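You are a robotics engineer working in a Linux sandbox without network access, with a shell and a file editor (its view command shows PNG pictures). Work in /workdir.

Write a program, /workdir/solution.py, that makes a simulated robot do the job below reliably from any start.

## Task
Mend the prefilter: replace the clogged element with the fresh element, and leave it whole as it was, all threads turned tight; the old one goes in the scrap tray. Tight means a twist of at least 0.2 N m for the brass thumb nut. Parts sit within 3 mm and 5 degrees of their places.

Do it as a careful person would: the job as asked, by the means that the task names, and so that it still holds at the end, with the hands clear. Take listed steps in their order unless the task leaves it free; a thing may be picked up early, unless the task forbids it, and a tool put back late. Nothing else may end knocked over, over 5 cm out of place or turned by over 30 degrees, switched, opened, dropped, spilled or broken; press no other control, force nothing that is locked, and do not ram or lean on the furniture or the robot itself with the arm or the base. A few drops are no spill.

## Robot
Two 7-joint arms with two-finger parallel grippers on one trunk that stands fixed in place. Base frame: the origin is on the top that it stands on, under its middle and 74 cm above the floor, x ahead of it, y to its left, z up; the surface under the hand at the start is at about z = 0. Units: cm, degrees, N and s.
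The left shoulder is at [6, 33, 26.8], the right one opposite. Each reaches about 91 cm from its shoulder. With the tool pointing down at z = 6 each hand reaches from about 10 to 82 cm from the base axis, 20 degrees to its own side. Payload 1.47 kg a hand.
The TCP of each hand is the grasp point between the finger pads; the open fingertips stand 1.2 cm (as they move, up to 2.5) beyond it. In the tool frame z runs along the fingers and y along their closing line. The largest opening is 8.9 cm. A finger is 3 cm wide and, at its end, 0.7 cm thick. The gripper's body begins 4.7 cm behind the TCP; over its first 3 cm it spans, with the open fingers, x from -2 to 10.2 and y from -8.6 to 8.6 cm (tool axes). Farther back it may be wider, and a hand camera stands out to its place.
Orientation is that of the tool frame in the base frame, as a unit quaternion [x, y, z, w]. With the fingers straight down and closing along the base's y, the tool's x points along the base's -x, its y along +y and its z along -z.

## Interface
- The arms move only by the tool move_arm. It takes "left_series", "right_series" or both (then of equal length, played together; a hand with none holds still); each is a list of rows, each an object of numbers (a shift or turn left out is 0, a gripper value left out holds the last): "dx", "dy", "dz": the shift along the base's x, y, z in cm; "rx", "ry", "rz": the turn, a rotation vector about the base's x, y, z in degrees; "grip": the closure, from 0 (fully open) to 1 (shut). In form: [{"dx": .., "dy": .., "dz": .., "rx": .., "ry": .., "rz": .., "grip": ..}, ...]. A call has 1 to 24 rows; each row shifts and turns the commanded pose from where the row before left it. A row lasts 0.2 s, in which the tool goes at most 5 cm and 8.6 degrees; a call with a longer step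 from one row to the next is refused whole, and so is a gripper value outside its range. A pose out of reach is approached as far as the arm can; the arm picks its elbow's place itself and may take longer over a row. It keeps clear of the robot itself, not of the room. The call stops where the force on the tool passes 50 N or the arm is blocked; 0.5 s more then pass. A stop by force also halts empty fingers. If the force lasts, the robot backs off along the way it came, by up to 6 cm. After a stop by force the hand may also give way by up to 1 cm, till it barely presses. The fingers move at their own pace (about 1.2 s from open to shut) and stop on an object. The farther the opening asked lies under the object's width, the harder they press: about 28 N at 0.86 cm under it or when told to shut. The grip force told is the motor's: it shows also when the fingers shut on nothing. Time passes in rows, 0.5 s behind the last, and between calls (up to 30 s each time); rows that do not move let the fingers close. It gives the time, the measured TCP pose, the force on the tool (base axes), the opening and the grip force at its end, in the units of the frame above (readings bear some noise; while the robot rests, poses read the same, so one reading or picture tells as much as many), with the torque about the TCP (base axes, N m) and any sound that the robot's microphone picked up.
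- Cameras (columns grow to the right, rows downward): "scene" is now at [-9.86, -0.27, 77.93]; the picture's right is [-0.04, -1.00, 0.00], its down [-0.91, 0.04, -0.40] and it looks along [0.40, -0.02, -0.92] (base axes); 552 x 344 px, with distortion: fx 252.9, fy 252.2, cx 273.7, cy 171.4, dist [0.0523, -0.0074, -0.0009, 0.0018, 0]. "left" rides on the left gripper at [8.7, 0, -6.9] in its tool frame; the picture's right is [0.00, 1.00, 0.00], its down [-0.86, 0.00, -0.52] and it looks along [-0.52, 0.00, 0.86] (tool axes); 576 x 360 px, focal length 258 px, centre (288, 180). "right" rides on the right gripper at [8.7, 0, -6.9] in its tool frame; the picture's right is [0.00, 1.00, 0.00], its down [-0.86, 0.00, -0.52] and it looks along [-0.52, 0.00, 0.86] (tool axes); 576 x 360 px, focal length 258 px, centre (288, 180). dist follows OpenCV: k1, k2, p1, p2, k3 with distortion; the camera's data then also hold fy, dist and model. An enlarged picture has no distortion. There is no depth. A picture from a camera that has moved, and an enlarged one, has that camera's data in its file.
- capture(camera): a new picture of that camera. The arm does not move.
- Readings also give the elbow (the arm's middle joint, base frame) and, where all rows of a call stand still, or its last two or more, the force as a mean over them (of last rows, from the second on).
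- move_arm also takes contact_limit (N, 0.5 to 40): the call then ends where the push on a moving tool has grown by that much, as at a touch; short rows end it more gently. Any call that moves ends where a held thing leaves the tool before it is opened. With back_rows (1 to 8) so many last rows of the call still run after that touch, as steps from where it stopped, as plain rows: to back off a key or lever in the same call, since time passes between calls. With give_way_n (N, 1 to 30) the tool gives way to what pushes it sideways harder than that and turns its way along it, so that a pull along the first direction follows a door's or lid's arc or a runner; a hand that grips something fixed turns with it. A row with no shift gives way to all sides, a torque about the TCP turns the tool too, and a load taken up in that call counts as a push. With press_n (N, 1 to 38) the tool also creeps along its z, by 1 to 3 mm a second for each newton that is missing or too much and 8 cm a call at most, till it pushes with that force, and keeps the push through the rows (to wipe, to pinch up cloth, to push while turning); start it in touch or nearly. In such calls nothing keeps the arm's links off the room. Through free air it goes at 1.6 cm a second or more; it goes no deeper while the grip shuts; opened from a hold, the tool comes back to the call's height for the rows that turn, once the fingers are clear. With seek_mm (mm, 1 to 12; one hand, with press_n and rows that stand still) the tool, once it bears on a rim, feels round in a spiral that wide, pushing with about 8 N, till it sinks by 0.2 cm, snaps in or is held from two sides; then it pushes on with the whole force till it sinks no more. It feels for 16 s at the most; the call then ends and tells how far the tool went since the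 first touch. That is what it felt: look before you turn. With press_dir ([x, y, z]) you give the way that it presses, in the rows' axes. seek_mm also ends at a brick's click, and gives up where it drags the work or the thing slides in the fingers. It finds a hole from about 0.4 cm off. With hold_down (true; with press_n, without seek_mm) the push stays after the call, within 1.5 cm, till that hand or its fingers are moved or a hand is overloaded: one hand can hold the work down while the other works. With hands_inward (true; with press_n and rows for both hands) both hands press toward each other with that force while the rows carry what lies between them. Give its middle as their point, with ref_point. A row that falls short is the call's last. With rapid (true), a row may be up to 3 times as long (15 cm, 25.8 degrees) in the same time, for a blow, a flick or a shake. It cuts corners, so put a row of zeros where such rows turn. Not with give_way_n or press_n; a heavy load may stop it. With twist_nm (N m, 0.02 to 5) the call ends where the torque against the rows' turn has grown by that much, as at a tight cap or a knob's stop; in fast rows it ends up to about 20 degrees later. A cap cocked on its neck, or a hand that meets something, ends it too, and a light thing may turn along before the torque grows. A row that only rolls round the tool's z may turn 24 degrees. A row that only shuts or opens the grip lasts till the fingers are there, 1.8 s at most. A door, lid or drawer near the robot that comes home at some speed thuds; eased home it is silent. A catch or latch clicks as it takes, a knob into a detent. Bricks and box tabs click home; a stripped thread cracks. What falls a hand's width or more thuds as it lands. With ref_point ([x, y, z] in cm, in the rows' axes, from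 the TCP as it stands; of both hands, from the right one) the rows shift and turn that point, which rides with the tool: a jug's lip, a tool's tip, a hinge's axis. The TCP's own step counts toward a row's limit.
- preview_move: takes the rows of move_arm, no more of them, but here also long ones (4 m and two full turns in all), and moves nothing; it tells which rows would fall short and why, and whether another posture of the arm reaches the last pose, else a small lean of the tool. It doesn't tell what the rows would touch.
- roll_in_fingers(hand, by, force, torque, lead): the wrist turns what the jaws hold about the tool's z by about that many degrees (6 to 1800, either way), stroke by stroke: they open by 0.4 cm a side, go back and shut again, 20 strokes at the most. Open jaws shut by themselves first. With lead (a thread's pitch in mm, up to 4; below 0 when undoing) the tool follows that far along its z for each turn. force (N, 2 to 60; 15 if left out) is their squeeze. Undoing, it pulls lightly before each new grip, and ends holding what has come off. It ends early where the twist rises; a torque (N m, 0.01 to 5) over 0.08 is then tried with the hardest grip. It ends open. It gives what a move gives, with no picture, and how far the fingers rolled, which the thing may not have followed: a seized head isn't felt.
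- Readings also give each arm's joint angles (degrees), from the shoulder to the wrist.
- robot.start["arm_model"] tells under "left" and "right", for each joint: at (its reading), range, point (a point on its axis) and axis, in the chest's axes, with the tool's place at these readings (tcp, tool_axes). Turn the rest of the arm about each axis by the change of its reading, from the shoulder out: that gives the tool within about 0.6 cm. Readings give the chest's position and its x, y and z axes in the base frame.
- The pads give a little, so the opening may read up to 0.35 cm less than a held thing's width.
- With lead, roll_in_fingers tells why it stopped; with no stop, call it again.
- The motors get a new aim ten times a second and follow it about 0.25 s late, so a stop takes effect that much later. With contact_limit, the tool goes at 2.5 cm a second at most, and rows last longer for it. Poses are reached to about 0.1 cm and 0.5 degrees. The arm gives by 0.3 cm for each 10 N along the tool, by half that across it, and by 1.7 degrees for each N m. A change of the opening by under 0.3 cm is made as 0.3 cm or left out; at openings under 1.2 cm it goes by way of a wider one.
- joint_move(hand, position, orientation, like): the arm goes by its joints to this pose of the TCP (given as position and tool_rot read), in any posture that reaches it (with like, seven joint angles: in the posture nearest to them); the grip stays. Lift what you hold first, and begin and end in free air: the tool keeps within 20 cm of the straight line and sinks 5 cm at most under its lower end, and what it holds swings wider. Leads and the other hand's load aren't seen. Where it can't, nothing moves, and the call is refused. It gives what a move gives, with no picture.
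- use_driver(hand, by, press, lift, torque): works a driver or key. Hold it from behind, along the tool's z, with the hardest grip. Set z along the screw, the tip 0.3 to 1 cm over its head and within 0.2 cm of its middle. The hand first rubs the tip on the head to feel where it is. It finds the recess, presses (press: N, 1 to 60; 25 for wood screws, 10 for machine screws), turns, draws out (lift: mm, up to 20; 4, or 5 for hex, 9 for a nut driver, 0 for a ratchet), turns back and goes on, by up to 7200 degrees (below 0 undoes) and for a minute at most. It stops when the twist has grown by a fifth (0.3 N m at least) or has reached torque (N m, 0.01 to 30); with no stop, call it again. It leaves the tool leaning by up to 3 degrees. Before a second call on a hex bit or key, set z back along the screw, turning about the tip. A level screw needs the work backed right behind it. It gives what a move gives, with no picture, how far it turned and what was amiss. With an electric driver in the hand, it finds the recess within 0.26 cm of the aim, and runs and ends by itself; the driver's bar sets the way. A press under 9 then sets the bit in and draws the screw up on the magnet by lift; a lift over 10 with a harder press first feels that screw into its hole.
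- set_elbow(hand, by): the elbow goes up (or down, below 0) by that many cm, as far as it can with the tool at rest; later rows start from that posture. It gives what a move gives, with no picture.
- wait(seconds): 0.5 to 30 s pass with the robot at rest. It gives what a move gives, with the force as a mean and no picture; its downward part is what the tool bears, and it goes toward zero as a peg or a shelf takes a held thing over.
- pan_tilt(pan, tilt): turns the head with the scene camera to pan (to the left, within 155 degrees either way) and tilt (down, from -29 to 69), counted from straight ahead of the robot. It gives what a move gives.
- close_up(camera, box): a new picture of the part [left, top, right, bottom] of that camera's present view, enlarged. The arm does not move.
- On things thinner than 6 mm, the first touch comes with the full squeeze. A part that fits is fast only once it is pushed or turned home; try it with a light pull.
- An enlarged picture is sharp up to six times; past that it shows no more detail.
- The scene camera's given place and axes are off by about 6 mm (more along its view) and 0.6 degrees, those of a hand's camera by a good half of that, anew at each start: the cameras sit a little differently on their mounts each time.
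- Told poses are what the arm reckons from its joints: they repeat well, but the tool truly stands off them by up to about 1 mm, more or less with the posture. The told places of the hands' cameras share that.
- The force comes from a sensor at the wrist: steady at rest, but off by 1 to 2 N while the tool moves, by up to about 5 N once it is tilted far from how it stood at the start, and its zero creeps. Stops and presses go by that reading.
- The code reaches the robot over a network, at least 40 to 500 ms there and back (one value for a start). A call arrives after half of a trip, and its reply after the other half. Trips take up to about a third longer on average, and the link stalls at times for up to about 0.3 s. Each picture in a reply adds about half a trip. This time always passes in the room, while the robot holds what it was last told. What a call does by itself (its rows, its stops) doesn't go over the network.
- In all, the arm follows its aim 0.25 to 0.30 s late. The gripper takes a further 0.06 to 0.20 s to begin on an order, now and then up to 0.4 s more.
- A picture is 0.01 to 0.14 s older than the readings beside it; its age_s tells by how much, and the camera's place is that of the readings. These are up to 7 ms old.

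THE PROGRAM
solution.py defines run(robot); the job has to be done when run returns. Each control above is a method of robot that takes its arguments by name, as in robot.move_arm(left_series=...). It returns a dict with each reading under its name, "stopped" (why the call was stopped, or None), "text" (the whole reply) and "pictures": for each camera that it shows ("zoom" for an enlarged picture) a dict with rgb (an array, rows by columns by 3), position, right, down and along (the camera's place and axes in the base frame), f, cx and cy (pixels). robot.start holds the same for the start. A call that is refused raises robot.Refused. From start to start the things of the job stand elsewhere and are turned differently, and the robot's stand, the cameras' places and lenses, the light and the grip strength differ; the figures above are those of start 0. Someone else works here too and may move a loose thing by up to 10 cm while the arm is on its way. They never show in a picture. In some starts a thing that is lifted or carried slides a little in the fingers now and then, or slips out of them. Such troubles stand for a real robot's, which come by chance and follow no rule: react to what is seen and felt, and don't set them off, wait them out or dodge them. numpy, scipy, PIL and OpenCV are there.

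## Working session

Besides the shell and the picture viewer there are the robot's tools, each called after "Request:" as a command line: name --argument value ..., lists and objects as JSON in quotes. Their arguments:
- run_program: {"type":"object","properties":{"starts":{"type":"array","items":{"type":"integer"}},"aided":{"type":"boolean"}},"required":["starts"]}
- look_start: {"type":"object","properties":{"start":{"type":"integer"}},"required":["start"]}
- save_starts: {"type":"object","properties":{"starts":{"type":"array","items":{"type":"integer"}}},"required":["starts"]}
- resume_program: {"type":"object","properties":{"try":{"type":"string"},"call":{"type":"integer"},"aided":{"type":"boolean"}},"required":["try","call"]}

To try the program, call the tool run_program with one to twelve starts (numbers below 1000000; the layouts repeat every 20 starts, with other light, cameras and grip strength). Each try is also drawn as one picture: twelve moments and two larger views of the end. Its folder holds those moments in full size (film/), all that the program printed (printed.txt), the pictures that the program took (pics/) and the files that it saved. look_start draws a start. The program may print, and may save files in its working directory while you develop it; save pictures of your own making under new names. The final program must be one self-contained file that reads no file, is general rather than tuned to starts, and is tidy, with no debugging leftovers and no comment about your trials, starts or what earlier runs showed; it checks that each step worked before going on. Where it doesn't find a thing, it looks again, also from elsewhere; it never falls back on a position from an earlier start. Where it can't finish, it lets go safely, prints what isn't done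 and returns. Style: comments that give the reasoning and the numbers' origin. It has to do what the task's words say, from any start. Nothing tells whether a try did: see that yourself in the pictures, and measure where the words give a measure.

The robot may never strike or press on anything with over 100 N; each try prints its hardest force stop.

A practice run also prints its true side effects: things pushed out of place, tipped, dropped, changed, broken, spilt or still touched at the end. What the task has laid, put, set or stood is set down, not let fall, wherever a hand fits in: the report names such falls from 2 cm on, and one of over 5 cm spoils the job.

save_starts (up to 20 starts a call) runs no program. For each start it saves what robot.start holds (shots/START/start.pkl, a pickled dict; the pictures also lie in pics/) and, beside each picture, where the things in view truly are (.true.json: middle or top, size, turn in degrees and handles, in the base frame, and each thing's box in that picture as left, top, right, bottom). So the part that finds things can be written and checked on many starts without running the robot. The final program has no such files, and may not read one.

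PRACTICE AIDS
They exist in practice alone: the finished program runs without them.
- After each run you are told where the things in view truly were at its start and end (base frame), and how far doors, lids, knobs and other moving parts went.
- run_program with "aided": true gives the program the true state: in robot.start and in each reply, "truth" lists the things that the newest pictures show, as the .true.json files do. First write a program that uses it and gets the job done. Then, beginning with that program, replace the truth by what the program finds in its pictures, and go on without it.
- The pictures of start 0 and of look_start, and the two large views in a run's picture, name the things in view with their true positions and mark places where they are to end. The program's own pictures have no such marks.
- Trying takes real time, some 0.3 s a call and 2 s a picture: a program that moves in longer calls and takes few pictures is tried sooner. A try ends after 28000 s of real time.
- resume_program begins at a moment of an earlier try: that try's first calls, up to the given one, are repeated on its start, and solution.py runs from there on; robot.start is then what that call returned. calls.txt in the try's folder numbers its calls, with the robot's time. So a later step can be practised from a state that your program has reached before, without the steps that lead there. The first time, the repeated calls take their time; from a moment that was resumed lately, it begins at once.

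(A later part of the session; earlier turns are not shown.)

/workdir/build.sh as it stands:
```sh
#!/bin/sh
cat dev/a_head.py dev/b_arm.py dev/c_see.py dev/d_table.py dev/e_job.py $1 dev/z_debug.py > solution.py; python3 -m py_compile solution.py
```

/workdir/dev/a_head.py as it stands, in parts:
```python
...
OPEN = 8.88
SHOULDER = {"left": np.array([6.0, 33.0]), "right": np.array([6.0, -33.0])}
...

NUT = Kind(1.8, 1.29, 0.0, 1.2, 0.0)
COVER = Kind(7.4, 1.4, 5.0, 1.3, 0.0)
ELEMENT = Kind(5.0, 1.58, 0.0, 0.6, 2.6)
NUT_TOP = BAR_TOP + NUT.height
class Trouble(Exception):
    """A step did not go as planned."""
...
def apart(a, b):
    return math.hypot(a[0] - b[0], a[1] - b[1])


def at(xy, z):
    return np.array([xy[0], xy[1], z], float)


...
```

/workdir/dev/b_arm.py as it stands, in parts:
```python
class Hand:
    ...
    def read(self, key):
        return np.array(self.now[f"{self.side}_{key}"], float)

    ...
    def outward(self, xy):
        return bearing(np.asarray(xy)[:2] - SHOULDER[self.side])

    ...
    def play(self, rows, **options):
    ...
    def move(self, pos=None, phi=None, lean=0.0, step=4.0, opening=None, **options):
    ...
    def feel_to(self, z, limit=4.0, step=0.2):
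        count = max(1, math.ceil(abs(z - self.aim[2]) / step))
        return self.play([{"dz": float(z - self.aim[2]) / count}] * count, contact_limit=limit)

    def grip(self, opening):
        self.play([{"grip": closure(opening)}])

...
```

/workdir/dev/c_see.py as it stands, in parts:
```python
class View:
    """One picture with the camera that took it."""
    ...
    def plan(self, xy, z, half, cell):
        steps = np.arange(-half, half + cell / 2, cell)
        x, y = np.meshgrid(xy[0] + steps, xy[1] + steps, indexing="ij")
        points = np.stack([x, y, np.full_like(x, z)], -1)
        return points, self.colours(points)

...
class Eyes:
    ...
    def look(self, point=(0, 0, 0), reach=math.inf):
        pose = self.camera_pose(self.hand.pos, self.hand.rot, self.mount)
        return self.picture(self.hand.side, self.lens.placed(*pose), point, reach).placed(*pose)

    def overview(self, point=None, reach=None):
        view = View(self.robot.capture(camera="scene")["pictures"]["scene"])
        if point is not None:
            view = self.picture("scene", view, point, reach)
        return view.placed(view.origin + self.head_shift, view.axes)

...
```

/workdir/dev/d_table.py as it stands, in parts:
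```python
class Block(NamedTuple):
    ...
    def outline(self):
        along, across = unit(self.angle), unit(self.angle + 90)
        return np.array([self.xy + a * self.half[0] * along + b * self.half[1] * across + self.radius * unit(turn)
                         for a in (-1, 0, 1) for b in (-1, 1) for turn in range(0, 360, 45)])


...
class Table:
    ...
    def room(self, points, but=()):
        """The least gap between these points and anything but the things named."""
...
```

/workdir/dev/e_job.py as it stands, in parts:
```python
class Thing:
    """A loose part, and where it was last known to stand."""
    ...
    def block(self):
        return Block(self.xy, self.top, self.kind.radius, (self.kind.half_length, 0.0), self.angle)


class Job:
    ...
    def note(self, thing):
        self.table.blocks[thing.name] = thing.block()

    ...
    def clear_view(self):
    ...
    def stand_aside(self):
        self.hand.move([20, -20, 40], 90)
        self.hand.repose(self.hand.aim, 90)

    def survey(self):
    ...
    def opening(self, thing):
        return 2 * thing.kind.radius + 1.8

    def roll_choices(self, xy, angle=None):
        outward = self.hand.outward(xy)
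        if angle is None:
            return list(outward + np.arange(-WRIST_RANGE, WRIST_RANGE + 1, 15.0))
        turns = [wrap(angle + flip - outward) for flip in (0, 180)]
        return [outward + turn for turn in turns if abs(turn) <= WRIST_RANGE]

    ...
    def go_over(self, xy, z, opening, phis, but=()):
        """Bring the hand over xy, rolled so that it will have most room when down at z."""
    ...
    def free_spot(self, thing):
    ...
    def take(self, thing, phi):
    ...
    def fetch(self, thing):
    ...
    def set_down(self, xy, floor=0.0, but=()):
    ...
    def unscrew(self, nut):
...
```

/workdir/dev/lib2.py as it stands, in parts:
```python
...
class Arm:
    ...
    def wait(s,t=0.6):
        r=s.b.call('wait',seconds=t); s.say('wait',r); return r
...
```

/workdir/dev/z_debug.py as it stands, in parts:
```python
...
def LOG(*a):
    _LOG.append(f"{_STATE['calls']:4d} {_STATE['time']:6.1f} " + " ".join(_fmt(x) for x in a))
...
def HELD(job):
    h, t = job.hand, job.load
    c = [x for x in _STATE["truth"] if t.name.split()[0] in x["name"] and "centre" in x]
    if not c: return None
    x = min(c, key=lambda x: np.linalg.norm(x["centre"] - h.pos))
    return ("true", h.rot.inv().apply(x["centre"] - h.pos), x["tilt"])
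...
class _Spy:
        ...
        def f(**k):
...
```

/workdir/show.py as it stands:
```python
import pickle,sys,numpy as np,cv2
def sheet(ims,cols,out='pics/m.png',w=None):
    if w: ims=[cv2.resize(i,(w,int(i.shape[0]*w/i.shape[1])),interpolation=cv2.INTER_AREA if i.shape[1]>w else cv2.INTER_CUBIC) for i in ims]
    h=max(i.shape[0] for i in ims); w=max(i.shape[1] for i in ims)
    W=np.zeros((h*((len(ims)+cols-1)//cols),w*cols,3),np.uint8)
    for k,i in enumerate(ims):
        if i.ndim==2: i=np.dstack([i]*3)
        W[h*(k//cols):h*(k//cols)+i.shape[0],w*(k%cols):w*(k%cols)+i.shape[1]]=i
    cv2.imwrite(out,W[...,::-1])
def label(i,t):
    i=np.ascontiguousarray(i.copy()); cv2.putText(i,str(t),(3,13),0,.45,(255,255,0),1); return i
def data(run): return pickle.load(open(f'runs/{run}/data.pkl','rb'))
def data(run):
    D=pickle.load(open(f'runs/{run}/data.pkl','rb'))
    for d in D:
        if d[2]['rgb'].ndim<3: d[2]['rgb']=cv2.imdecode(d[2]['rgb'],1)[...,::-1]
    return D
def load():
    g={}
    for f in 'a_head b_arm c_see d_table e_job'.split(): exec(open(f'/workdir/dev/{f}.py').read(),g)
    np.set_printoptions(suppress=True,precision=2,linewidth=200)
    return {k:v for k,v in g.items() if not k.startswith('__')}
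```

Request:
resume_program --try "020_start15" --call 151 --aided true

```text
start 15: the program ran to its end; ended at 358 s after 39 calls; force stops 0; side effects: sf clogged is still touched; picture: runs/021_start15/film.png
truly, at the start (base frame, cm): fresh element middle [19.3, 12.0, 2.5], turned -70.0 degrees; filter cover middle [23.0, 6.7, 7.7], turned -135.0 degrees; brass thumb nut middle [26.4, 10.1, 12.3], turned -135.0 degrees; brass thumb nut middle [19.6, 3.3, 12.3], turned -135.0 degrees; clogged element middle [23.0, 6.7, 6.5], turned -135.0 degrees; scrap top [13.8, -15.2, 0.4], turned -135.0 degrees; leaflet middle [49.8, 6.3, 13.3], turned -130.0 degrees
truly, at the end (base frame, cm): fresh element middle [19.3, 12.0, 2.5], turned -70.0 degrees; filter cover middle [28.9, 26.1, 3.7], turned -135.0 degrees; brass thumb nut middle [32.4, 17.7, 0.9], turned -102.0 degrees; brass thumb nut middle [24.0, -7.2, 0.9], turned -25.0 degrees; clogged element middle [14.2, -15.3, 8.6], turned -122.0 degrees; scrap top [13.8, -15.2, 0.4], turned -135.0 degrees; scrap tray middle [13.8, -15.2, 1.1], turned -135.0 degrees; leaflet middle [49.8, 6.3, 13.3], turned -130.0 degrees
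 -2.3 -47.6  51.4] 64 None
9 [ 16.  -12.5   9. ] [ 61. -38.   4. 175.   3.  44.  -2.] [ -1.  -45.3  53. ] 64 None
7 [ 16.  -12.5   7. ] [ 61. -33.   4. 176.   3.  38.  -2.] [  0.1 -43.1  54.2] 64 None
elbow [ 16.  -12.5   7. ] [ 61. -34.   4. 176.   3.  38.  -2.] [  0.1 -43.2  54.1] 64 None
reposed [22. -4. 20.] [ 58. -26.   3. 146.   1.  59.  -0.] [  1.6 -39.6  55.5] 60 None
over [ 15.9 -12.4  20. ] [ 70. -51.  -6. 161.  -4.  70. -41.] [ -0.1 -51.7  49.2] 110 None
16 [ 16.  -12.5  16. ] [ 70. -49.  -6. 167.  -5.  62. -41.] [  0.1 -50.7  50. ] 110 None
12 [ 16.  -12.4  12. ] [ 70. -44.  -6. 172.  -6.  52. -42.] [  0.7 -48.8  51.5] 110 None
9 [ 16.  -12.4   9. ] [ 69. -38.  -7. 174.  -6.  44. -42.] [  1.5 -46.4  53. ] 110 None
7 [ 16.  -12.5   7. ] [ 69. -34.  -7. 176.  -6.  38. -42.] [  2.3 -44.3  54.1] 110 None
elbow [ 16.  -12.5   7. ] [ 69. -34.  -7. 176.  -6.  38. -42.] [  2.3 -44.2  54.1] 110 None
reposed [22. -4. 20.] [ 58. -26.   3. 146.   1.  59.  -0.] [  1.6 -39.6  55.5] 60 None
over [ 16.  -12.5  19.9] [ 53. -52.  10. 161.   8.  70.  36.] [ -6.7 -48.3  49. ] 20 None
16 [ 16.  -12.5  16. ] [ 53. -49.  11. 167.   9.  63.  36.] [ -6.1 -47.5  49.8] 20 None
12 [ 16.  -12.5  12. ] [ 54. -45.  12. 172.  11.  53.  36.] [ -5.  -46.   51.2] 20 None
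9 [ 16.  -12.5   9. ] [ 54. -39.  13. 174.  12.  45.  36.] [ -3.5 -44.   52.8] 20 None
7 [ 16.  -12.6   7. ] [ 54. -34.  14. 176.  13.  38.  35.] [ -2.3 -42.1  53.9] 20 None
elbow [ 16.  -12.6   7. ] [ 54. -34.  14. 176.  13.  38.  35.] [ -2.3 -42.2  53.9] 20 None
reposed [22. -4. 20.] [ 58. -26.   3. 146.   1.  59.   0.] [  1.6 -39.6  55.5] 60 None
over [ 13.9 -15.2  20. ] [ 63. -62.   2. 166.   2.  76.  -3.] [ -4.8 -53.7  45.3] 66 None
16 [ 13.9 -15.2  16.1] [ 63. -60.   3. 171.   3.  69.  -3.] [ -4.7 -53.2  45.9] 66 None
12 [ 14.  -15.2  12. ] [ 63. -57.   4. 177.   4.  60.  -3.] [ -4.1 -52.2  47.2] 66 None
9 [ 13.9 -15.2   9. ] [ 63. -52.   4. 180.   4.  51.  -3.] [ -3.2 -50.4  49.1] 66 None
stopped in row 1 (right hand): the arm was blocked (forearm on something outside); the commanded pose is now the measured one
7 [ 14.2 -15.4   9. ] [ 75. -52. -15. 180. -15.  52.   9.] [  2.1 -52.7  48.8] 66 stopped in row 1 (right hand): the arm was blocked (forearm on something outside); the commanded pose is now the measured one
elbow [ 14.1 -15.4   9. ] [ 75. -52. -15. 180. -15.  52.   9.] [  2.1 -52.7  48.8] 66 None
nd): the arm was blocked (forearm on something outside); the commanded pose is now the measured one
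```

```bash
cd /workdir && sed -i 's/^NUT = Kind(1.8, 1.29, 0.0, 1.2, 0.0)/NUT = Kind(1.8, 1.29, 0.0, 0.95, 0.0)/; s/^ELEMENT = Kind(5.0, 1.58, 0.0, 0.6, 2.6)/ELEMENT = Kind(5.0, 1.58, 0.0, -0.3, 2.6)/' dev/a_head.py && sed -i '/TOLERANCE(self/d' dev/e_job.py && cat > dev/p2.py <<'E'

def run(robot):
    import random
    J = Job(robot); h = J.hand
    rng = random.Random(int(robot.start["left_position"][0] * 100 + robot.start["pictures"]["scene"]["rgb"].sum()))
    J.clear_view(); J.survey()
    def truth(t):
        c = [x for x in robot.capture(camera="right").get("truth", []) if t.name.split()[0] in x["name"] and "centre" in x]
        others = [o.xy for o in J.nuts if o is not t] if t.kind is NUT else []
        c = [x for x in c if all(apart(x["centre"], o) > 1.0 for o in others)]
        return min(c, key=lambda x: apart(x["centre"], t.xy)) if c else None
    def held(tag):
        J.eyes.look(at(h.pos, h.pos[2] - J.load.kind.above), 3.5 if J.load.kind is not COVER else 8)
        LOG("HELD", tag, J.load.name, HELD(J), h.width)
    def pictures(t):
        J.load = None; h.grip(OPEN); robot.wait(seconds=1.5)
        h.move(at(h.aim, 24)); t.xy = h.pos[:2].copy(); x = truth(t)
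        if x is None:
            J.stand_aside(); x = [y for y in robot.capture(camera="scene")["truth"] if t.name.split()[0] in y["name"] and "centre" in y]
            x = min(x, key=lambda y: y["centre"][2]) if x else None
        LOG("DROPPED", t.name, t.xy, x and (x["centre"], x["yaw"], x["tilt"]))
        if x is None: return
        t.xy, t.foot = np.array(x["centre"][:2]), 0.0; J.note(t)
        p = t.xy + [rng.uniform(-1, 1), rng.uniform(-1, 1)]
        for turn in (-50, 45):
            try: J.go_over(p, 17, OPEN, [h.outward(p) + turn + d for d in (0, 20, -20)][:1] , but=(t.name,))
            except Trouble: continue
            LOG("VIEW", t.name); J.eyes.look(at(p, 1.5), 9 if t.kind is COVER else 5)
    def spot(t):
        for _ in range(40):
            xy = np.array([rng.uniform(14, 42), rng.uniform(-8, 30)])
            o = Thing("", t.kind, xy, 0.0, t.angle).block().outline()
            if J.table.room(np.c_[o, np.zeros(len(o))], but=(t.name,)) > 3.5 and apart(xy, SHOULDER["left"]) > 22: return xy
        return J.free_spot(t)
    alive = []
    def attempt(t, f):
        try: f(); return True
        except Trouble as e:
            LOG("TROUBLE", t.name, str(e), h.width)
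            if J.load and h.width > 2: 
                try: J.set_down(J.free_spot(t)); return True
                except Trouble: pass
            pictures(t); return False
    def off(t):
        if t.kind is NUT: J.unscrew(t)
        else:
            phi = J.go_over(J.centre, t.grip_z, J.opening(t), J.roll_choices(J.centre, J.axis if t.kind is COVER else None), but=(t.name,))
            J.take(t, phi); h.feel_to(t.grip_z + 3.5, 12.0, 0.4)
        held("off"); J.set_down(spot(t))
    for t in (*J.nuts, J.cover, J.old):
        if attempt(t, lambda: off(t)): alive.append(t)
    alive.append(J.fresh)
    def carry(t, drop):
        J.fetch(t); held("picked")
        xy = spot(t)
        J.go_over(xy, 8, J.opening(t), [h.phi] if t.kind is COVER else J.roll_choices(xy)); held("carried")
        if drop:
            h.move(at(h.aim, h.aim[2] - rng.uniform(0, 9))); LOG("DROP from", h.pos[2] - t.kind.height - t.kind.above)
            h.play([{"dx": rng.uniform(-1.5, 1.5), "dy": rng.uniform(-1.5, 1.5), "grip": 0.3}] * 1 + [{"dx": 1.0}] * 2); raise Trouble("dropped")
        J.set_down(xy)
    for k in range(3):
        for t in list(alive):
            if not attempt(t, lambda: carry(t, k == 2)): alive.remove(t)
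    h.move(at(h.aim, 30)); J.stand_aside(); LOG("OVERVIEW"); J.eyes.overview(); J.eyes.overview(at((24, 4), 0), 26)
E
./build.sh dev/p2.py
```

```text
(no output)
```

Request:
run_program --starts '[1,17,32,33,34,35,36,38,39,42,44,45]' --aided true

```text
start 1: the program ran to its end; ended at 741 s after 569 calls; force stops 0; side effects: sf clogged was dropped, not set down; picture: runs/022_start1/film.png
truly, at the start (base frame, cm): fresh element middle [19.2, 19.4, 2.5], turned 123.0 degrees; filter cover middle [26.5, 10.2, 7.7], turned -135.0 degrees; brass thumb nut middle [29.9, 13.6, 12.3], turned -135.0 degrees; brass thumb nut middle [23.1, 6.9, 12.3], turned -135.0 degrees; clogged element middle [26.5, 10.2, 6.5], turned -135.0 degrees; scrap top [17.3, -11.7, 0.4], turned -135.0 degrees; scrap tray middle [17.3, -11.7, 1.1], turned -135.0 degrees; leaflet middle [66.2, 17.5, 13.3], turned -120.0 degrees
truly, at the end (base frame, cm): fresh element middle [33.1, 0.0, 1.6], turned 107.0 degrees; filter cover middle [42.8, -11.4, 2.4], turned -137.0 degrees; brass thumb nut middle [40.1, 1.7, 0.9], turned -59.0 degrees; brass thumb nut middle [38.6, 7.7, 0.9], turned -53.0 degrees; clogged element middle [37.2, -6.0, 2.5], turned -134.0 degrees; scrap top [17.3, -11.7, 0.4], turned -135.0 degrees; scrap tray middle [17.3, -11.7, 1.1], turned -135.0 degrees

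start 17: the program ran to its end; ended at 817 s after 551 calls; force stops 0; side effects: sf clogged was dropped, not set down; picture: runs/022_start17/film.png
truly, at the start (base frame, cm): fresh element middle [19.1, 15.4, 2.5], turned -136.0 degrees; filter cover middle [26.5, 10.2, 7.7], turned -135.0 degrees; brass thumb nut middle [29.9, 13.6, 12.3], turned -135.0 degrees; brass thumb nut middle [23.1, 6.9, 12.3], turned -135.0 degrees; clogged element middle [26.5, 10.2, 6.5], turned -135.0 degrees; scrap top [18.7, -6.6, 0.4], turned 45.0 degrees; leaflet middle [59.7, 10.3, 13.3], turned -139.0 degrees
truly, at the end (base frame, cm):

start 32: the program ran to its end; ended at 736 s after 499 calls; force stops 0; side effects: none; picture: runs/022_start32/film.png
truly, at the start (base frame, cm): fresh element middle [12.1, 1.3, 2.5], turned 31.0 degrees; filter cover middle [26.5, 10.3, 7.7], turned -135.0 degrees; brass thumb nut middle [29.9, 13.6, 12.3], turned -135.0 degrees; brass thumb nut middle [23.1, 6.9, 12.3], turned -135.0 degrees; clogged element middle [26.5, 10.3, 6.5], turned -135.0 degrees; scrap top [17.3, -11.7, 0.4], turned -135.0 degrees; leaflet middle [51.0, 1.1, 13.3], turned -138.0 degrees; scrap tray middle [17.3, -11.7, 1.1], turned -135.0 degrees
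truly, at the end (base frame, cm):

start 33: the program ran to its end; ended at 677 s after 548 calls; force stops 0; side effects: none; picture: runs/022_start33/film.png
truly, at the start (base frame, cm): fresh element middle [37.7, 16.0, 2.5], turned 89.0 degrees; filter cover middle [26.5, 10.3, 7.7], turned -135.0 degrees; brass thumb nut middle [29.9, 13.6, 12.3], turned -135.0 degrees; brass thumb nut middle [23.1, 6.9, 12.3], turned -135.0 degrees; clogged element middle [26.5, 10.3, 6.5], turned -135.0 degrees; scrap top [21.1, -6.0, 0.4], turned 110.0 degrees; leaflet middle [65.3, 15.3, 13.3], turned -139.0 degrees
truly, at the end (base frame, cm): 
e
    raise Trouble(stopped or "a pose is out of reach")
<run_path>.Trouble: a pose is out of reach

start 34: the program ran to its end; ended at 741 s after 531 calls; force stops 0; side effects: sf clogged was dropped, not set down; picture: runs/022_start34/film.png
truly, at the start (base frame, cm): fresh element middle [13.0, 13.1, 2.5], turned 52.0 degrees; filter cover middle [26.5, 10.2, 7.7], turned -135.0 degrees; brass thumb nut middle [29.9, 13.6, 12.3], turned -135.0 degrees; brass thumb nut middle [23.1, 6.9, 12.3], turned -135.0 degrees; clogged element middle [26.5, 10.2, 6.5], turned -135.0 degrees; scrap top [17.3, -11.7, 0.4], turned -135.0 degrees; leaflet middle [64.6, 16.9, 13.3], turned -123.0 degrees
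truly, at the end (base frame, cm): fresh element middle [37.6, -6.9, 1.6], turned 71.0 degrees; filter cover middle [42.1, -9.6, 3.7], turned -134.0 degrees; brass thumb nut middle [35.1, 22.4, 1.1], turned 132.0 degrees; brass thumb nut middle [1.6, 19.5, 1.3], turned -75.0 degrees; clogged element middle [34.8, -0.1, 2.5], turned 98.0 degrees; scrap top [17.9, -12.6, 0.4], turned -136.0 degrees; scrap tray middle [17.9, -12.6, 1.1], turned -136.0 degrees

start 35: the program ran to its end; ended at 799 s after 459 calls; force stops 0; side effects: none; picture: runs/022_start35/film.png
truly, at the start (base frame, cm): fresh element middle [19.3, 12.0, 2.5], turned -70.0 degrees; filter cover middle [23.0, 6.7, 7.7], turned -135.0 degrees; brass thumb nut middle [26.4, 10.1, 12.3], turned -135.0 degrees; brass thumb nut middle [19.6, 3.3, 12.3], turned -135.0 degrees; scrap top [13.8, -15.2, 0.4], turned -135.0 degrees; leaflet middle [49.8, 6.3, 13.3], turned -130.0 degrees; scrap tray middle [13.8, -15.2, 1.1], turned -135.0 degrees
truly, at the end (base frame, cm): fresh element middle [28.5, 8.4, 2.6], turned -19.0 degrees; filter cover middle [35.3, 17.5, 2.4], turned -125.0 degrees; brass thumb nut middle [26.0, 21.9, 0.9], turned -171.0 degrees; brass thumb nut middle [54.0, 41.9, 1.1], turned 38.0 degrees; clogged element middle [39.4, 25.1, 2.5], turned -51.0 degrees; scrap top [13.8, -15.2, 0.4], turned -135.0 degrees; leaflet middle [49.8, 6.3, 13.3], turned -130.0 degrees
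e
    raise Trouble(stopped or "a pose is out of reach")
<run_path>.Trouble: a pose is out of reach

start 36: the program ran to its end; ended at 831 s after 537 calls; force stops 0; side effects: none; picture: runs/022_start36/film.png
truly, at the start (base frame, cm): fresh element middle [32.7, 2.3, 2.5], turned -5.0 degrees; filter cover middle [23.0, 6.7, 7.7], turned -135.0 degrees; brass thumb nut middle [26.4, 10.1, 12.3], turned -135.0 degrees; brass thumb nut middle [19.6, 3.3, 12.3], turned -135.0 degrees; scrap top [12.7, -6.8, 0.4], turned -43.0 degrees; leaflet middle [57.1, 4.5, 13.3], turned -139.0 degrees
truly, at the end (base frame, cm): fresh element middle [30.8, 23.9, 1.6], turned -96.0 degrees; filter cover middle [25.4, 33.8, 2.4], turned -176.0 degrees; brass thumb nut middle [21.6, -8.2, 0.9], turned -159.0 degrees; brass thumb nut middle [58.3, 33.3, 0.9], turned 51.0 degrees; clogged element middle [39.4, 11.1, 1.6], turned -86.0 degrees; scrap top [12.2, -6.7, 0.4], turned -43.0 degrees; leaflet middle [57.1, 4.5, 13.3], turned -139.0 degrees
e
    raise Trouble(stopped or "a pose is out of reach")
<run_path>.Trouble: a pose is out of reach

start 38: the program ran to its end; ended at 819 s after 589 calls; force stops 0; side effects: sf clogged was dropped, not set down; picture: runs/022_start38/film.png
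truly, at the start (base frame, cm): fresh element middle [30.4, -3.7, 2.5], turned -151.0 degrees; filter cover middle [26.5, 10.2, 7.7], turned -135.0 degrees; brass thumb nut middle [29.9, 13.6, 12.3], turned -135.0 degrees; brass thumb nut middle [23.1, 6.9, 12.3], turned -135.0 degrees; clogged element middle [26.5, 10.2, 6.5], turned -135.0 degrees; scrap top [17.3, -11.7, 0.4], turned -135.0 degrees; leaflet middle [60.9, 18.6, 13.3], turned -123.0 degrees; scrap tray middle [17.3, -11.7, 1.1], turned -135.0 degrees
truly, at the end (base frame, cm):

start 39: the program ran to its end; ended at 848 s after 543 calls; force stops 0; side effects: sf clogged was dropped, not set down; picture: runs/022_start39/film.png
truly, at the start (base frame, cm): fresh element middle [27.4, 19.3, 2.5], turned 139.0 degrees; filter cover middle [30.1, 13.8, 7.7], turned -135.0 degrees; brass thumb nut middle [33.4, 17.2, 12.3], turned -135.0 degrees; brass thumb nut middle [26.7, 10.4, 12.3], turned -135.0 degrees; clogged element middle [30.1, 13.8, 6.5], turned -135.0 degrees; scrap top [20.9, -8.1, 0.4], turned -135.0 degrees; scrap tray middle [20.9, -8.1, 1.1], turned -135.0 degrees
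truly, at the end (base frame, cm): 
nd): the arm was blocked (forearm on something outside); the commanded pose is now the measured one

start 42: the program ran to its end; ended at 673 s after 472 calls; force stops 0; side effects: sf clogged was dropped, not set down; picture: runs/022_start42/film.png
truly, at the start (base frame, cm): fresh element middle [17.3, 5.1, 2.5], turned 15.0 degrees; filter cover middle [26.5, 10.2, 7.7], turned -135.0 degrees; brass thumb nut middle [29.9, 13.6, 12.3], turned -135.0 degrees; brass thumb nut middle [23.1, 6.9, 12.3], turned -135.0 degrees; clogged element middle [26.5, 10.2, 6.5], turned -135.0 degrees; scrap top [17.3, -11.7, 0.4], turned -135.0 degrees; leaflet middle [56.8, 7.0, 13.3], turned -145.0 degrees; scrap tray middle [17.3, -11.7, 1.1], turned -135.0 degrees
truly, at the end (base frame, cm): 
e
    raise Trouble(stopped or "a pose is out of reach")
<run_path>.Trouble: a pose is out of reach

start 44: the program ran to its end; ended at 764 s after 556 calls; force stops 0; side effects: none; picture: runs/022_start44/film.png
truly, at the start (base frame, cm): fresh element middle [17.1, 0.8, 2.5], turned 151.0 degrees; filter cover middle [26.5, 10.2, 7.7], turned -135.0 degrees; brass thumb nut middle [29.9, 13.6, 12.3], turned -135.0 degrees; brass thumb nut middle [23.1, 6.9, 12.3], turned -135.0 degrees; clogged element middle [26.5, 10.2, 6.5], turned -135.0 degrees; scrap top [17.3, -11.7, 0.4], turned -135.0 degrees; leaflet middle [61.3, 20.1, 13.3], turned -121.0 degrees; scrap tray middle [17.3, -11.7, 1.1], turned -135.0 degrees
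truly, at the end (base frame, cm): fresh element middle [39.2, -7.0, 2.5], turned 90.0 degrees; filter cover middle [29.7, 22.1, 2.4], turned -128.0 degrees; brass thumb nut middle [32.7, 1.0, 0.9], turned -68.0 degrees; brass thumb nut middle [31.9, 4.1, 1.3], turned -22.0 degrees; clogged element middle [42.7, 28.7, 2.5], turned -52.0 degrees; scrap top [17.3, -11.7, 0.4], turned -135.0 degrees; leaflet middle [61.3, 20.1, 13.3], turned -121.0 degrees
e
    raise Trouble(stopped or "a pose is out of reach")
<run_path>.Trouble: a pose is out of reach

start 45: the program ran to its end; ended at 729 s after 517 calls; force stops 0; side effects: none; picture: runs/022_start45/film.png
truly, at the start (base frame, cm): fresh element middle [35.4, 1.6, 2.5], turned 132.0 degrees; filter cover middle [33.6, 17.3, 7.7], turned -135.0 degrees; brass thumb nut middle [37.0, 20.7, 12.3], turned -135.0 degrees; brass thumb nut middle [30.2, 13.9, 12.3], turned -135.0 degrees; clogged element middle [33.6, 17.3, 6.5], turned -135.0 degrees; scrap top [24.4, -4.6, 0.4], turned -135.0 degrees; leaflet middle [59.5, 5.9, 13.3], turned -134.0 degrees; scrap tray middle [24.4, -4.6, 1.1], turned -135.0 degrees
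truly, at the end (base frame, cm): fresh element middle [26.8, 8.0, 1.6], turned -101.0 degrees; filter cover middle [37.9, 29.1, 2.4], turned -84.0 degrees; brass thumb nut middle [-1.9, 6.8, 1.3], turned -66.0 degrees; brass thumb nut middle [35.2, -2.4, 1.1], turned -19.0 degrees; clogged element middle [27.3, 30.3, 2.5], turned -66.0 degrees; scrap top [23.9, -5.0, 0.4], turned -139.0 degrees; scrap tray middle [23.9, -5.0, 1.1], turned -139.0 degrees
```

```bash
cd /workdir; python3 - <<'E'
import re,glob
for f in sorted(glob.glob('runs/022_*/log.txt'),key=lambda s:int(s.split('start')[1].split('/')[0])):
    out=[];prev={}
    for l in open(f):
        m=re.search(r'HELD (\w+) (.*?) \(true \[(.*?)\] (\d+)\) ([\d.]+)',l)
        if m:
            v=[float(x) for x in m[3].split()]; n=m[2]; exp={'n':1.85,'f':2.2,'c':2.2}[n[0]] if n!='cover' else 5.0
            if abs(v[2]-exp)>0.25 or abs(v[0])>0.2 or int(m[4])>1: out.append(f"{l.split()[0]}:{m[1]} {n[:7]} x{v[0]} z{v[2]-exp:.2f} t{m[4]}")
        elif 'TROUBLE' in l and 'dropped' not in l: out.append('\n   '+l.strip()[:130])
        elif 'leant' in l: out.append('\n   '+l.strip()[:100])
        elif 'DROP from' in l: out.append('h'+l.split()[-1])
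        elif 'DROPPED' in l: out.append(l.split('DROPPED')[1].strip().replace('.00','').replace(' element','').replace('0 ',' '))
    print(f.split('/')[1],' | '.join(out))
E
```

```text
022_start1 
   193  307.0 TROUBLE clogged element a place is out of reach 3.12 | 271:carried cover x0.09 z0.69 t0 | 
   393  538.8 TROUBLE cover stopped in row 5 (right hand): the held thing left the tool; the commanded pose is now the measured one 0 | cover [37.46 -7.94] ((42.8 -11.4 2.40) -137 90) | h7.11 | h10.69 | h14.80 | 554:carried fresh e x-0.06 z0.03 t2 | h11.21
022_start17 177:carried nut 1 x-0.02 z0.40 t1 | 
   227  436.6 TROUBLE cover a place is out of reach 2.81 | 
   314  555.7 TROUBLE nut 2 something is in the fingers' way 4.39 | nut 2 [37.9 -4.90] ((37.9 -4.9 0.90) -123 0) | 
   404  614.0 TROUBLE clogged element a place is out of reach 3.15 | h7.68 | 
   483  725.0 TROUBLE cover stopped in row 5 (right hand): the held thing left the tool; the commanded pose is now the measured one 0 | cover [31.49 29.35] None | h14.16 | 
   539  799.7 TROUBLE fresh element stopped in row 4 (right hand): the held thing left the tool; the commanded pose is now the measur
022_start32 
   283  477.8 TROUBLE nut 1 stopped in row 5 (right hand): the held thing left the tool; the commanded pose is now the measured one 0 | nut 1 [31.37 29.44] ((31.4 29.6 0.90) -52 0) | 359:picked clogged x-0.24 z0.06 t0 | h13.24 | h7.21 | h6.58 | h10.81
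022_start33 
   161  337.4 TROUBLE nut 1 the fingers missed it 0.00 | nut 1 [32.38 30.11] ((36.9 33.9 0.90) -52 0) | 
   216  390.4 TROUBLE cover a place is out of reach 2.79 | h9.67 | h7.68 | 
   497  658.2 TROUBLE clogged element a place is out of reach 3.13
022_start34 h10.61 | 
   428  629.8 TROUBLE nut 2 not in sight 8.88 | nut 2 [35.77 22.44] ((35.1 22.4 1.10) 132 50) | h6.43 | cover [41.72 -9.49] ((42.1 -9.6 3.70) -134 0) | h7.02 | h13.28
022_start35 
   177  397.2 TROUBLE nut 1 stopped in row 5 (right hand): the held thing left the tool; the commanded pose is now the measured one 0 | nut 1 [39.84 20.87] ((54 41.9 1.10) 38 50) | 206:carried nut 2 x-0.05 z0.65 t1 | 
   281  541.2 TROUBLE fresh element stopped in row 6 (right hand): the held thing left the tool; the commanded pose is now the measur | 331:carried cover x-0.01 z0.45 t0 | 
   365  666.7 TROUBLE fresh element not in sight 8.88 | fresh [13.06 13.38] ((29 11.1 2.50) -25 88) | h9.65 | h11.76 | h6.80
022_start36 
   369  619.5 TROUBLE clogged element stopped in row 5 (right hand): the held thing left the tool; the commanded pose is now the meas | h12.53 | h6.16 | 
   479  760.3 TROUBLE cover stopped in row 5 (right hand): the held thing left the tool; the commanded pose is now the measured one 0 | cover [29.42 25.18] ((25.4 33.8 2.40) -176 90) | 
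   495  776.6 TROUBLE clogged element not in sight 8.89 | clogged [39.83 11.31] ((39.4 11.1 1.60) -86 89) | h11.30
022_start38 
   155  266.9 TROUBLE nut 2 a place is out of reach 2.57 | h6.97 | h6.40 | h14.23 | h12.96 | h6.97
022_start39 
   128  298.7 TROUBLE cover a place is out of reach 2.79 | 374:carried clogged x-0.22 z0.09 t0 | h7.50 | h12.91 | h7.49 | h13.71 | h7.25 | 
   540  845.1    ! move_arm the right forearm leant on something, up to 41 N | hardest press of base, t
022_start42 
   134  287.0 TROUBLE cover stopped in row 5 (right hand): the held thing left the tool; the commanded pose is now the measured one 0 | cover [12.99 13.22] ((13.2 12 3.70) -144 0) | 354:carried fresh e x-0.23 z0.06 t0 | h6.90 | h9.80 | h14.79 | h5.79
022_start44 h7.39 | 
   443  681.4 TROUBLE nut 2 stopped in row 1 (right hand): the held thing left the tool; the commanded pose is now the measured one 0 | nut 2 [37.09 5.42] ((31.9 4.1 1.30) -22 90) | 
   474  712.5 TROUBLE cover stopped in row 3 (right hand): the held thing left the tool; the commanded pose is now the measured one 0 | cover [29.17 27.01] ((29.7 22.1 2.40) -128 90) | h11.04
022_start45 144:off clogged x0.07 z-0.43 t0 | 
   315  502.0 TROUBLE nut 2 stopped in row 5 (right hand): the held thing left the tool; the commanded pose is now the measured one 0 | nut 2 [15.03 10.29] ((-1.9 6.8 1.30) -66 72) | 
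   413  609.4 TROUBLE nut 1 stopped in row 5 (right hand): the held thing left the tool; the commanded pose is now the measured one 0 | nut 1 [32.97 2.84] ((35.2 -2.4 1.10) -19 50) | h6.69 | 469:picked clogged x-0.22 z0.06 t0 | h7.24 | h12.99
```

```bash
cd /workdir && for f in runs/022_*/log.txt; do grep -v settle $f | grep -B5 "! move_arm.*left the tool" | grep -E "grip |go_over|left the tool|unscrew|--|HELD" | cut -c1-100 | sed -e 's/right hand//; s/move_arm//' | awk '{printf "%s ; ", $0} /left the|stopped in/{print ""}' | tr -s ' ' | cut -c1-330; done; grep -B8 "fingers missed" runs/022_start33/log.txt | cut -c1-150; grep -B8 "fingers' way" runs/022_start17/log.txt | cut -c1-150;  grep -B6 "not in sight" runs/022_start34/log.txt | cut -c1-150; tail -4 runs/022_start39/log.txt | cut -c1-500
```

```text
 390 536.8 grip cover 2.80 [0.90 0.70 0.00] [27.50] ; 391 536.8 HELD picked cover (true [0.19 -0.02 5.10] 0) 2.80 ; 392 536.8 go_over [28.62 29.74] phi 45.69 room 6.81 z 23.50 2 ; 393 538.8 ! heard: thud | stopped in row 5 (): the held thing left the tool; ; 
 480 722.5 grip cover 2.81 [0.00 -0.50 -0.30] [27.80] ; 481 722.5 HELD picked cover None 2.81 ; 482 722.5 go_over [33.40 29.24] phi 44.14 room 5.16 z 23.50 2 ; 483 725.0 ! heard: thud | stopped in row 5 (): the held thing left the tool; ; 
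-- ; 535 795.9 grip fresh element 3.15 [-0.30 -0.20 0.20] [21.00] ; 536 795.9 HELD picked fresh element None 3.15 ; 537 795.9 go_over [32.67 23.13] phi 124.58 room 3.82 z 19.50 2 ; 539 799.7 ! heard: thud | stopped in row 4 (): the held thing left the tool; ; 
 280 475.5 grip nut 1 2.52 [-0.30 0.50 -0.70] [26.80] ; 281 475.5 HELD picked nut 1 (true [0.02 0.06 1.93] 0) 2.52 ; 282 475.5 go_over [30.34 27.54] phi -36.90 room 4.26 z 17.55 2 ; 283 477.8 ! heard: thud | stopped in row 5 (): the held thing left the tool; ; 
 455 656.2 HELD carried cover (true [-0.02 0.08 5.07] 0) 2.80 ; 458 659.0 go_over [41.81 -9.48] phi 45.26 room 5.22 z 23.50 2 ; 464 668.7 ! stopped in row 3 (): the held thing left the tool; the commanded ; 
 169 386.9 grip nut 1 2.56 [-0.10 -0.20 0.20] [27.90] ; 170 386.9 HELD picked nut 1 (true [-0.06 -0.09 1.82] 0) 2.56 ; 171 386.9 go_over [39.87 20.82] phi 27.82 room 4.35 z 17.55 2 ; 174 392.9 HELD carried nut 1 (true [-0.02 0.00 1.77] 0) 2.56 ; 175 392.9 go_over [39.87 20.82] phi 42.82 room 2.80 z 17.55 2 ; 177 397.2 ! heard: t
-- ; 277 535.4 grip fresh element 3.15 [-0.30 0.00 0.50] [16.50] ; 278 535.4 HELD picked fresh element (true [-0.11 0.04 2.20] 0) 3.15 ; 279 535.4 go_over [41.02 20.30] phi 131.69 room 6.04 z 19.50 2 ; 281 541.2 ! heard: thud | stopped in row 6 (): the held thing left the tool; ; 
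 366 616.2 grip clogged element 3.12 [-0.10 0.40 2.10] [15.90] ; 367 616.2 HELD picked clogged element (true [-0.09 0.04 2.27] 0) 3.12 ; 368 616.2 go_over [39.93 11.25] phi 112.52 room 5.40 z 19.50 2 ; 369 619.5 ! heard: thud | stopped in row 5 (): the held thing left the tool; ; 
-- ; 476 758.1 grip cover 2.79 [0.00 0.20 1.30] [28.30] ; 477 758.1 HELD picked cover (true [0.09 0.06 5.00] 0) 2.79 ; 478 758.1 go_over [29.37 27.69] phi 44.90 room 6.81 z 23.50 2 ; 479 760.3 ! stopped in row 5 (): the held thing left the tool; the commanded ; 
 119 267.8 go_over [26.53 10.26] phi 44.99 room 2.40 z 17.30 2 ; 128 279.2 grip cover 2.80 [0.10 0.10 0.00] [28.00] ; 130 281.6 HELD off cover (true [-0.05 -0.03 5.00] 0) 2.80 ; 131 281.6 go_over [13.03 13.26] phi 45.25 room 4.14 z 23.50 2 ; 134 287.0 ! stopped in row 5 (): the held thing left the tool; the commanded ; 
 439 678.6 grip nut 2 2.60 [0.20 -0.40 0.20] [28.40] ; 440 678.6 HELD picked nut 2 (true [0.04 0.03 1.87] 0) 2.60 ; 441 678.6 go_over [14.50 0.05] phi -29.42 room 3.78 z 17.55 2 ; 443 681.4 ! heard: thud | stopped in row 1 (): the held thing left the tool; ; 
-- ; 468 707.6 grip cover 2.79 [0.70 -0.30 0.40] [27.80] ; 469 707.6 HELD picked cover (true [-0.06 0.04 5.03] 0) 2.79 ; 470 707.6 go_over [29.05 26.99] phi 44.91 room 5.40 z 23.50 2 ; 473 711.0 HELD carried cover (true [-0.13 -0.02 5.07] 0) 2.79 ; 474 712.5 ! heard: thud | stopped in row 3 (): the held thing left the tool; ; 
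 307 495.8 grip nut 2 2.48 [0.00 0.30 0.80] [27.50] ; 308 495.8 HELD picked nut 2 (true [-0.05 0.01 1.86] 0) 2.48 ; 309 495.8 go_over [15.12 10.33] phi 63.11 room 3.96 z 17.55 2 ; 312 498.7 HELD carried nut 2 (true [0.00 0.07 1.86] 0) 2.48 ; 313 498.7 go_over [15.12 10.33] phi 33.11 room 3.18 z 17.55 2 ; 315 502.0 ! heard: thud 
-- ; 410 607.3 grip nut 1 2.61 [0.10 0.10 0.50] [27.80] ; 411 607.3 HELD picked nut 1 (true [-0.10 0.03 1.89] 0) 2.61 ; 412 607.3 go_over [35.66 -7.96] phi 85.17 room 3.31 z 17.55 2 ; 413 609.4 ! heard: thud | stopped in row 5 (): the held thing left the tool; ; 
 148  321.6 go_over [30.59 28.47] phi -36.80 room 3.27 z 17.30 2
 152  326.9 discs (([30.69 28.43] 1.31 0.80 True))
 154  328.4 discs (([32.43 30.10] 1.31 0.81 True))
 155  330.2     settle [-0.07 -0.09 -0.02] 0.31
 156  331.0     settle [0.03 -0.03 -0.14] 0.33
 157  331.9     settle [-0.02 0.07 0.01] 0.26
 158  332.7     settle [0.01 -0.02 0.06] 0.48
 161  337.4 grip nut 1 0.00 [0.00 -0.30 0.30] [22.60]
 161  337.4 TROUBLE nut 1 the fingers missed it 0.00
 300  538.1 set_down nut 1 True 0.08 [0.30 0.40 -0.20]
 303  541.0 go_over [37.87 -4.86] phi 131.44 room 0.69 z 17.30 2
 307  546.8 discs (([37.84 -4.81] 1.31 0.72 True))
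 309  548.6 discs (([37.92 -4.86] 1.31 0.83 True))
 310  550.5     settle [0.04 -0.06 -0.04] 0.11
 311  551.5     settle [-0.00 0.07 -0.05] 0.01
 312  552.5     settle [0.02 -0.06 0.05] 0.16
 313  553.4     settle [0.02 -0.01 0.05] 0.12
 314  555.7 TROUBLE nut 2 something is in the fingers' way 4.39
 416  613.8    ! move_arm heard: thud
 416  613.8 TROUBLE nut 1 dropped 6.20
 417  613.8 go_over [28.10 26.30] phi -35.44 room 3.18 z 17.55 2
 421  622.5 set_down nut 1 False -0.57 [-0.50 0.30 -1.40]
 424  625.1 go_over [35.79 22.47] phi 1.76 room 3.36 z 17.30 2
 428  629.8 discs ()
 428  629.8 TROUBLE nut 2 not in sight 8.88
 540  845.1    ! move_arm the right forearm leant on something, up to 41 N | hardest press of base, trunk or arm so far: 32 N | stops so far: 1 | stopped in row 14 (right hand): the arm was blocked (forearm on something outside); the commanded pose is now the measured one
 540  845.1 , in run /     _run(spy) /     ~~~~^^^^^ /   File "solution.py", line 924, in run /     h.move(at(h.aim, 30)); J.stand_aside(); LOG("OVERVIEW"); J.eyes.overview(); J.eyes.overview(at((24, 4), 0), 26) /                            ~~~~~~~~~~~~~^^ /   File "solution.py", line 500, in stand_aside /     self.hand.move([20, -20, 40], 90) /     ~~~~~~~~~~~~~~^^^^^^^^^^^^^^^^^^^ /   File "solution.py", line 143, in move /     raise Trouble(stopped or "a pose is out of reach") / <run_path>.Tr
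 541  846.8    ! wait hardest press of base, trunk or arm so far: 32 N | stops so far: 1
 542  846.8 end ()
```

```bash
cd /workdir && python3 - <<'E'
from show import *
import glob,re
ims=[]
for s in (1,17,32,33,34,35,36,38,39,42,44,45):
    D=data(f'022_start{s}')
    L=open(f'runs/022_start{s}/log.txt').read().split('\n')
    views=[int(l.split()[0])+1 for l in L if ' VIEW ' in l]
    for d in D:
        if d[0] in views: ims.append(label(d[2]['rgb'],f"{s} {d[0]}"))
    for d in D[::-1]:
        T=[(t['name'][:7],t['centre'],t['tilt']) for t in d[5] if 'centre' in t and t['name'][:4] in('bras','fres','clog','filt')]
        if len(T)>=4: print(s,d[0],d[1],T); break
print(len(ims))
sheet(ims,6,w=320)
print(D[-1][5][:2])
E
```

```text
1 569 scenezoom [('fresh e', [33.1, 0.0, 1.6], 90), ('filter ', [42.8, -11.4, 2.4], 90), ('brass t', [40.1, 1.7, 0.9], 0), ('brass t', [38.6, 7.7, 0.9], 0), ('clogged', [37.2, -6.0, 2.5], 0)]
17 455 rightzoom [('fresh e', [14.6, 12.1, 2.5], 0), ('filter ', [31.6, 29.3, 3.7], 0), ('brass t', [37.9, -4.9, 0.9], 0), ('brass t', [40.0, 15.8, 15.7], 1), ('clogged', [41.5, 23.1, 2.5], 0)]
32 434 rightzoom [('fresh e', [33.0, 22.8, 2.5], 0), ('filter ', [12.8, 13.3, 18.4], 0), ('brass t', [13.7, 7.3, 0.9], 0), ('brass t', [31.4, 29.6, 0.9], 0), ('clogged', [41.9, 16.4, 2.5], 0)]
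33 392 rightzoom [('fresh e', [29.4, 26.0, 2.5], 0), ('filter ', [38.4, -5.0, 3.7], 0), ('brass t', [31.0, -1.1, 15.7], 0), ('brass t', [36.9, 33.9, 0.9], 0), ('clogged', [41.1, 23.3, 2.5], 0)]
34 531 scenezoom [('fresh e', [37.6, -6.9, 1.6], 89), ('filter ', [42.1, -9.6, 3.7], 0), ('brass t', [35.1, 22.4, 1.1], 50), ('brass t', [1.6, 19.5, 1.3], 90), ('clogged', [34.8, -0.1, 2.5], 0)]
35 459 scene [('fresh e', [28.5, 8.4, 2.6], 89), ('filter ', [35.3, 17.5, 2.4], 90), ('brass t', [26.0, 21.9, 0.9], 0), ('brass t', [54.0, 41.9, 1.1], 50), ('clogged', [39.4, 25.1, 2.5], 0)]
36 537 scene [('fresh e', [30.8, 23.9, 1.6], 89), ('filter ', [25.4, 33.8, 2.4], 90), ('brass t', [21.6, -8.2, 0.9], 180), ('brass t', [58.3, 33.3, 0.9], 180), ('clogged', [39.4, 11.1, 1.6], 89)]
38 520 rightzoom [('fresh e', [36.3, -7.6, 2.5], 0), ('filter ', [14.5, 12.3, 18.6], 0), ('brass t', [43.6, 12.0, 0.9], 180), ('brass t', [13.8, 11.1, 1.1], 50), ('clogged', [34.3, -0.7, 2.5], 0)]
39 448 rightzoom [('fresh e', [33.2, 1.2, 2.5], 0), ('filter ', [14.0, 12.4, 3.7], 0), ('brass t', [38.8, -3.2, 15.7], 0), ('brass t', [40.1, -5.6, 1.3], 90), ('clogged', [36.3, 27.0, 2.5], 0)]
42 381 rightzoom [('fresh e', [39.4, 16.4, 2.5], 0), ('filter ', [13.2, 12.0, 3.7], 0), ('brass t', [32.3, -2.9, 0.9], 0), ('brass t', [35.2, 21.6, 15.6], 1), ('clogged', [33.4, 28.0, 2.5], 0)]
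44 556 scene [('fresh e', [39.2, -7.0, 2.5], 0), ('filter ', [29.7, 22.1, 2.4], 90), ('brass t', [32.7, 1.0, 0.9], 0), ('brass t', [31.9, 4.1, 1.3], 90), ('clogged', [42.7, 28.7, 2.5], 0)]
45 517 scenezoom [('fresh e', [26.8, 8.0, 1.6], 89), ('filter ', [37.9, 29.1, 2.4], 90), ('brass t', [-1.9, 6.8, 1.3], 72), ('brass t', [35.2, -2.4, 1.1], 50), ('clogged', [27.3, 30.3, 2.5], 0)]
24
[{'name': 'fresh element', 'centre': [26.8, 8.0, 1.6], 'size': [3.2, 3.2, 5.0], 'yaw': -101.0, 'tilt': 89, 'foot_top_z': [-0.1, 3.2]}, {'name': 'filter cover', 'centre': [37.9, 29.1, 2.4], 'size': [12.8, 4.8, 7.4], 'yaw': -84.0, 'tilt': 90, 'foot_top_z': [-1.3, 6.1]}]
```

View /workdir/pics/m.png

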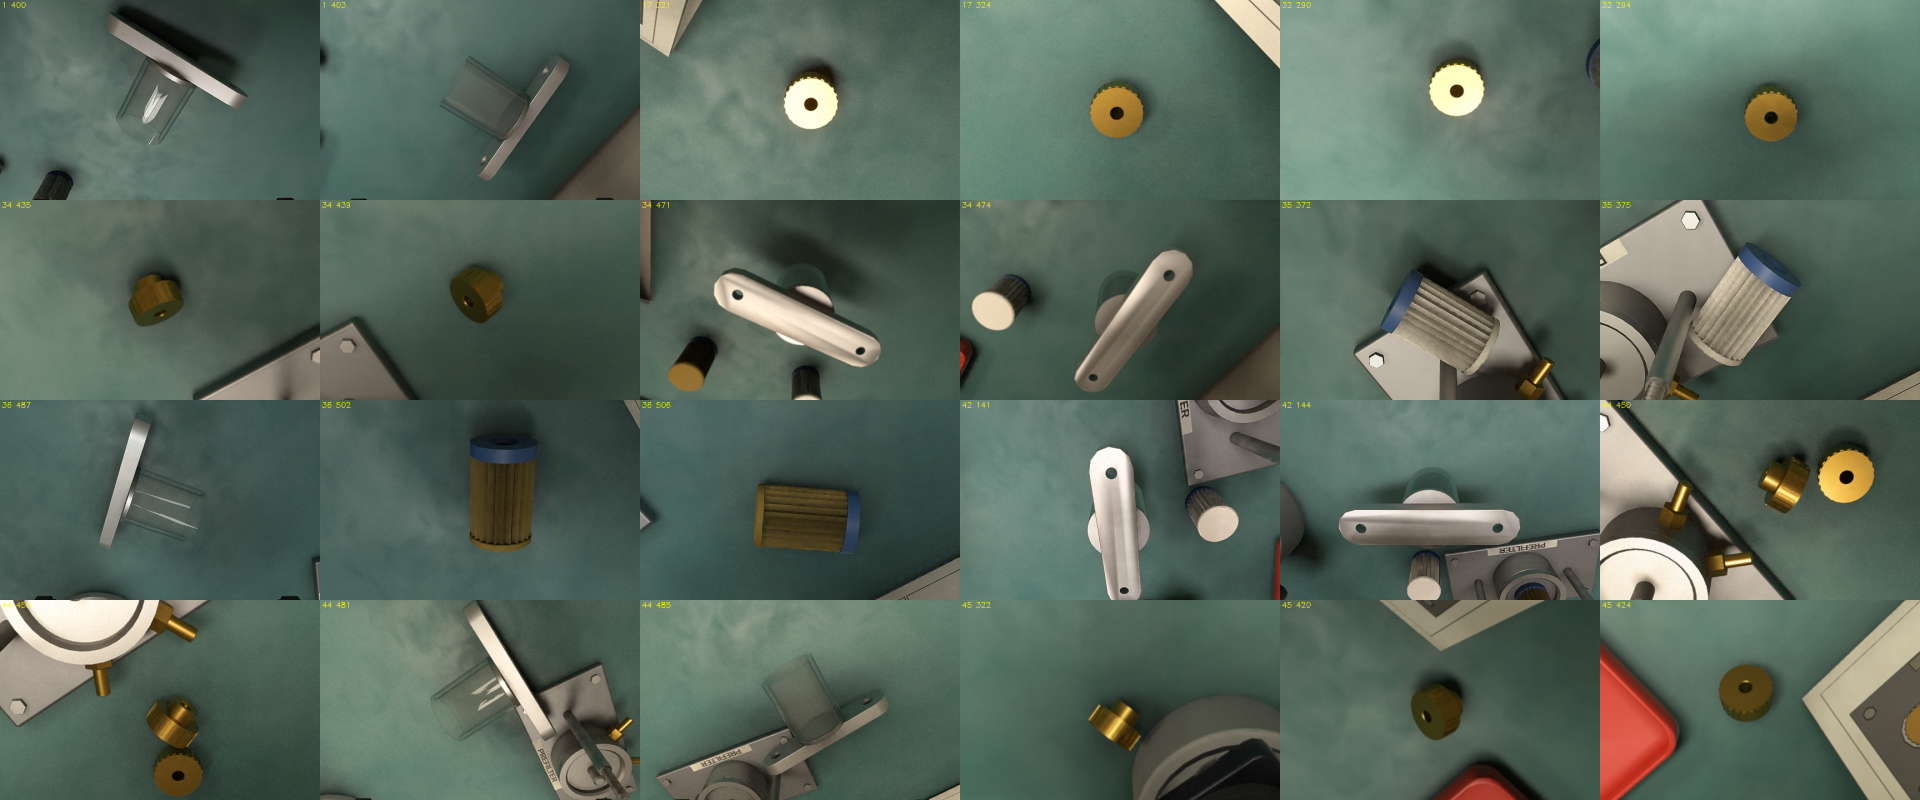

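```bash
cd /workdir && python3 - <<'E'
from show import *
globals().update(load())
ims=[]
for s,c in ((1,400),(36,487),(36,506),(44,450),(45,322),(34,471)):
    for d in data(f'022_start{s}'):
        if d[0]==c:
            v=View(d[2]); n={1:'filt',36:'filt' if c==487 else 'clog',44:'bras',45:'bras',34:'filt'}[s]
            t=min([t for t in d[5] if t['name'][:4]==n],key=lambda t:(-t['tilt']))
            half=8 if n=='filt' else 3.2 if n=='clog' else 2
            z=t['centre'][2] if s!=34 else 6.4
            p,col=v.plan(t['centre'],z,half,half/300)
            im=np.clip(col*1.5,0,255).astype(np.uint8).copy()
            for k in range(-int(half),int(half)+1):
                q=int(300+k*300/half); cv2.line(im,(q,0),(q,8),(255,255,0),1); cv2.line(im,(0,q),(8,q),(255,255,0),1)
            ims.append(label(im,f"{s} {t['centre']} cam {v.origin.round(1)} half {half}"))
sheet(ims,3)
E
```

```text
(no output)
```

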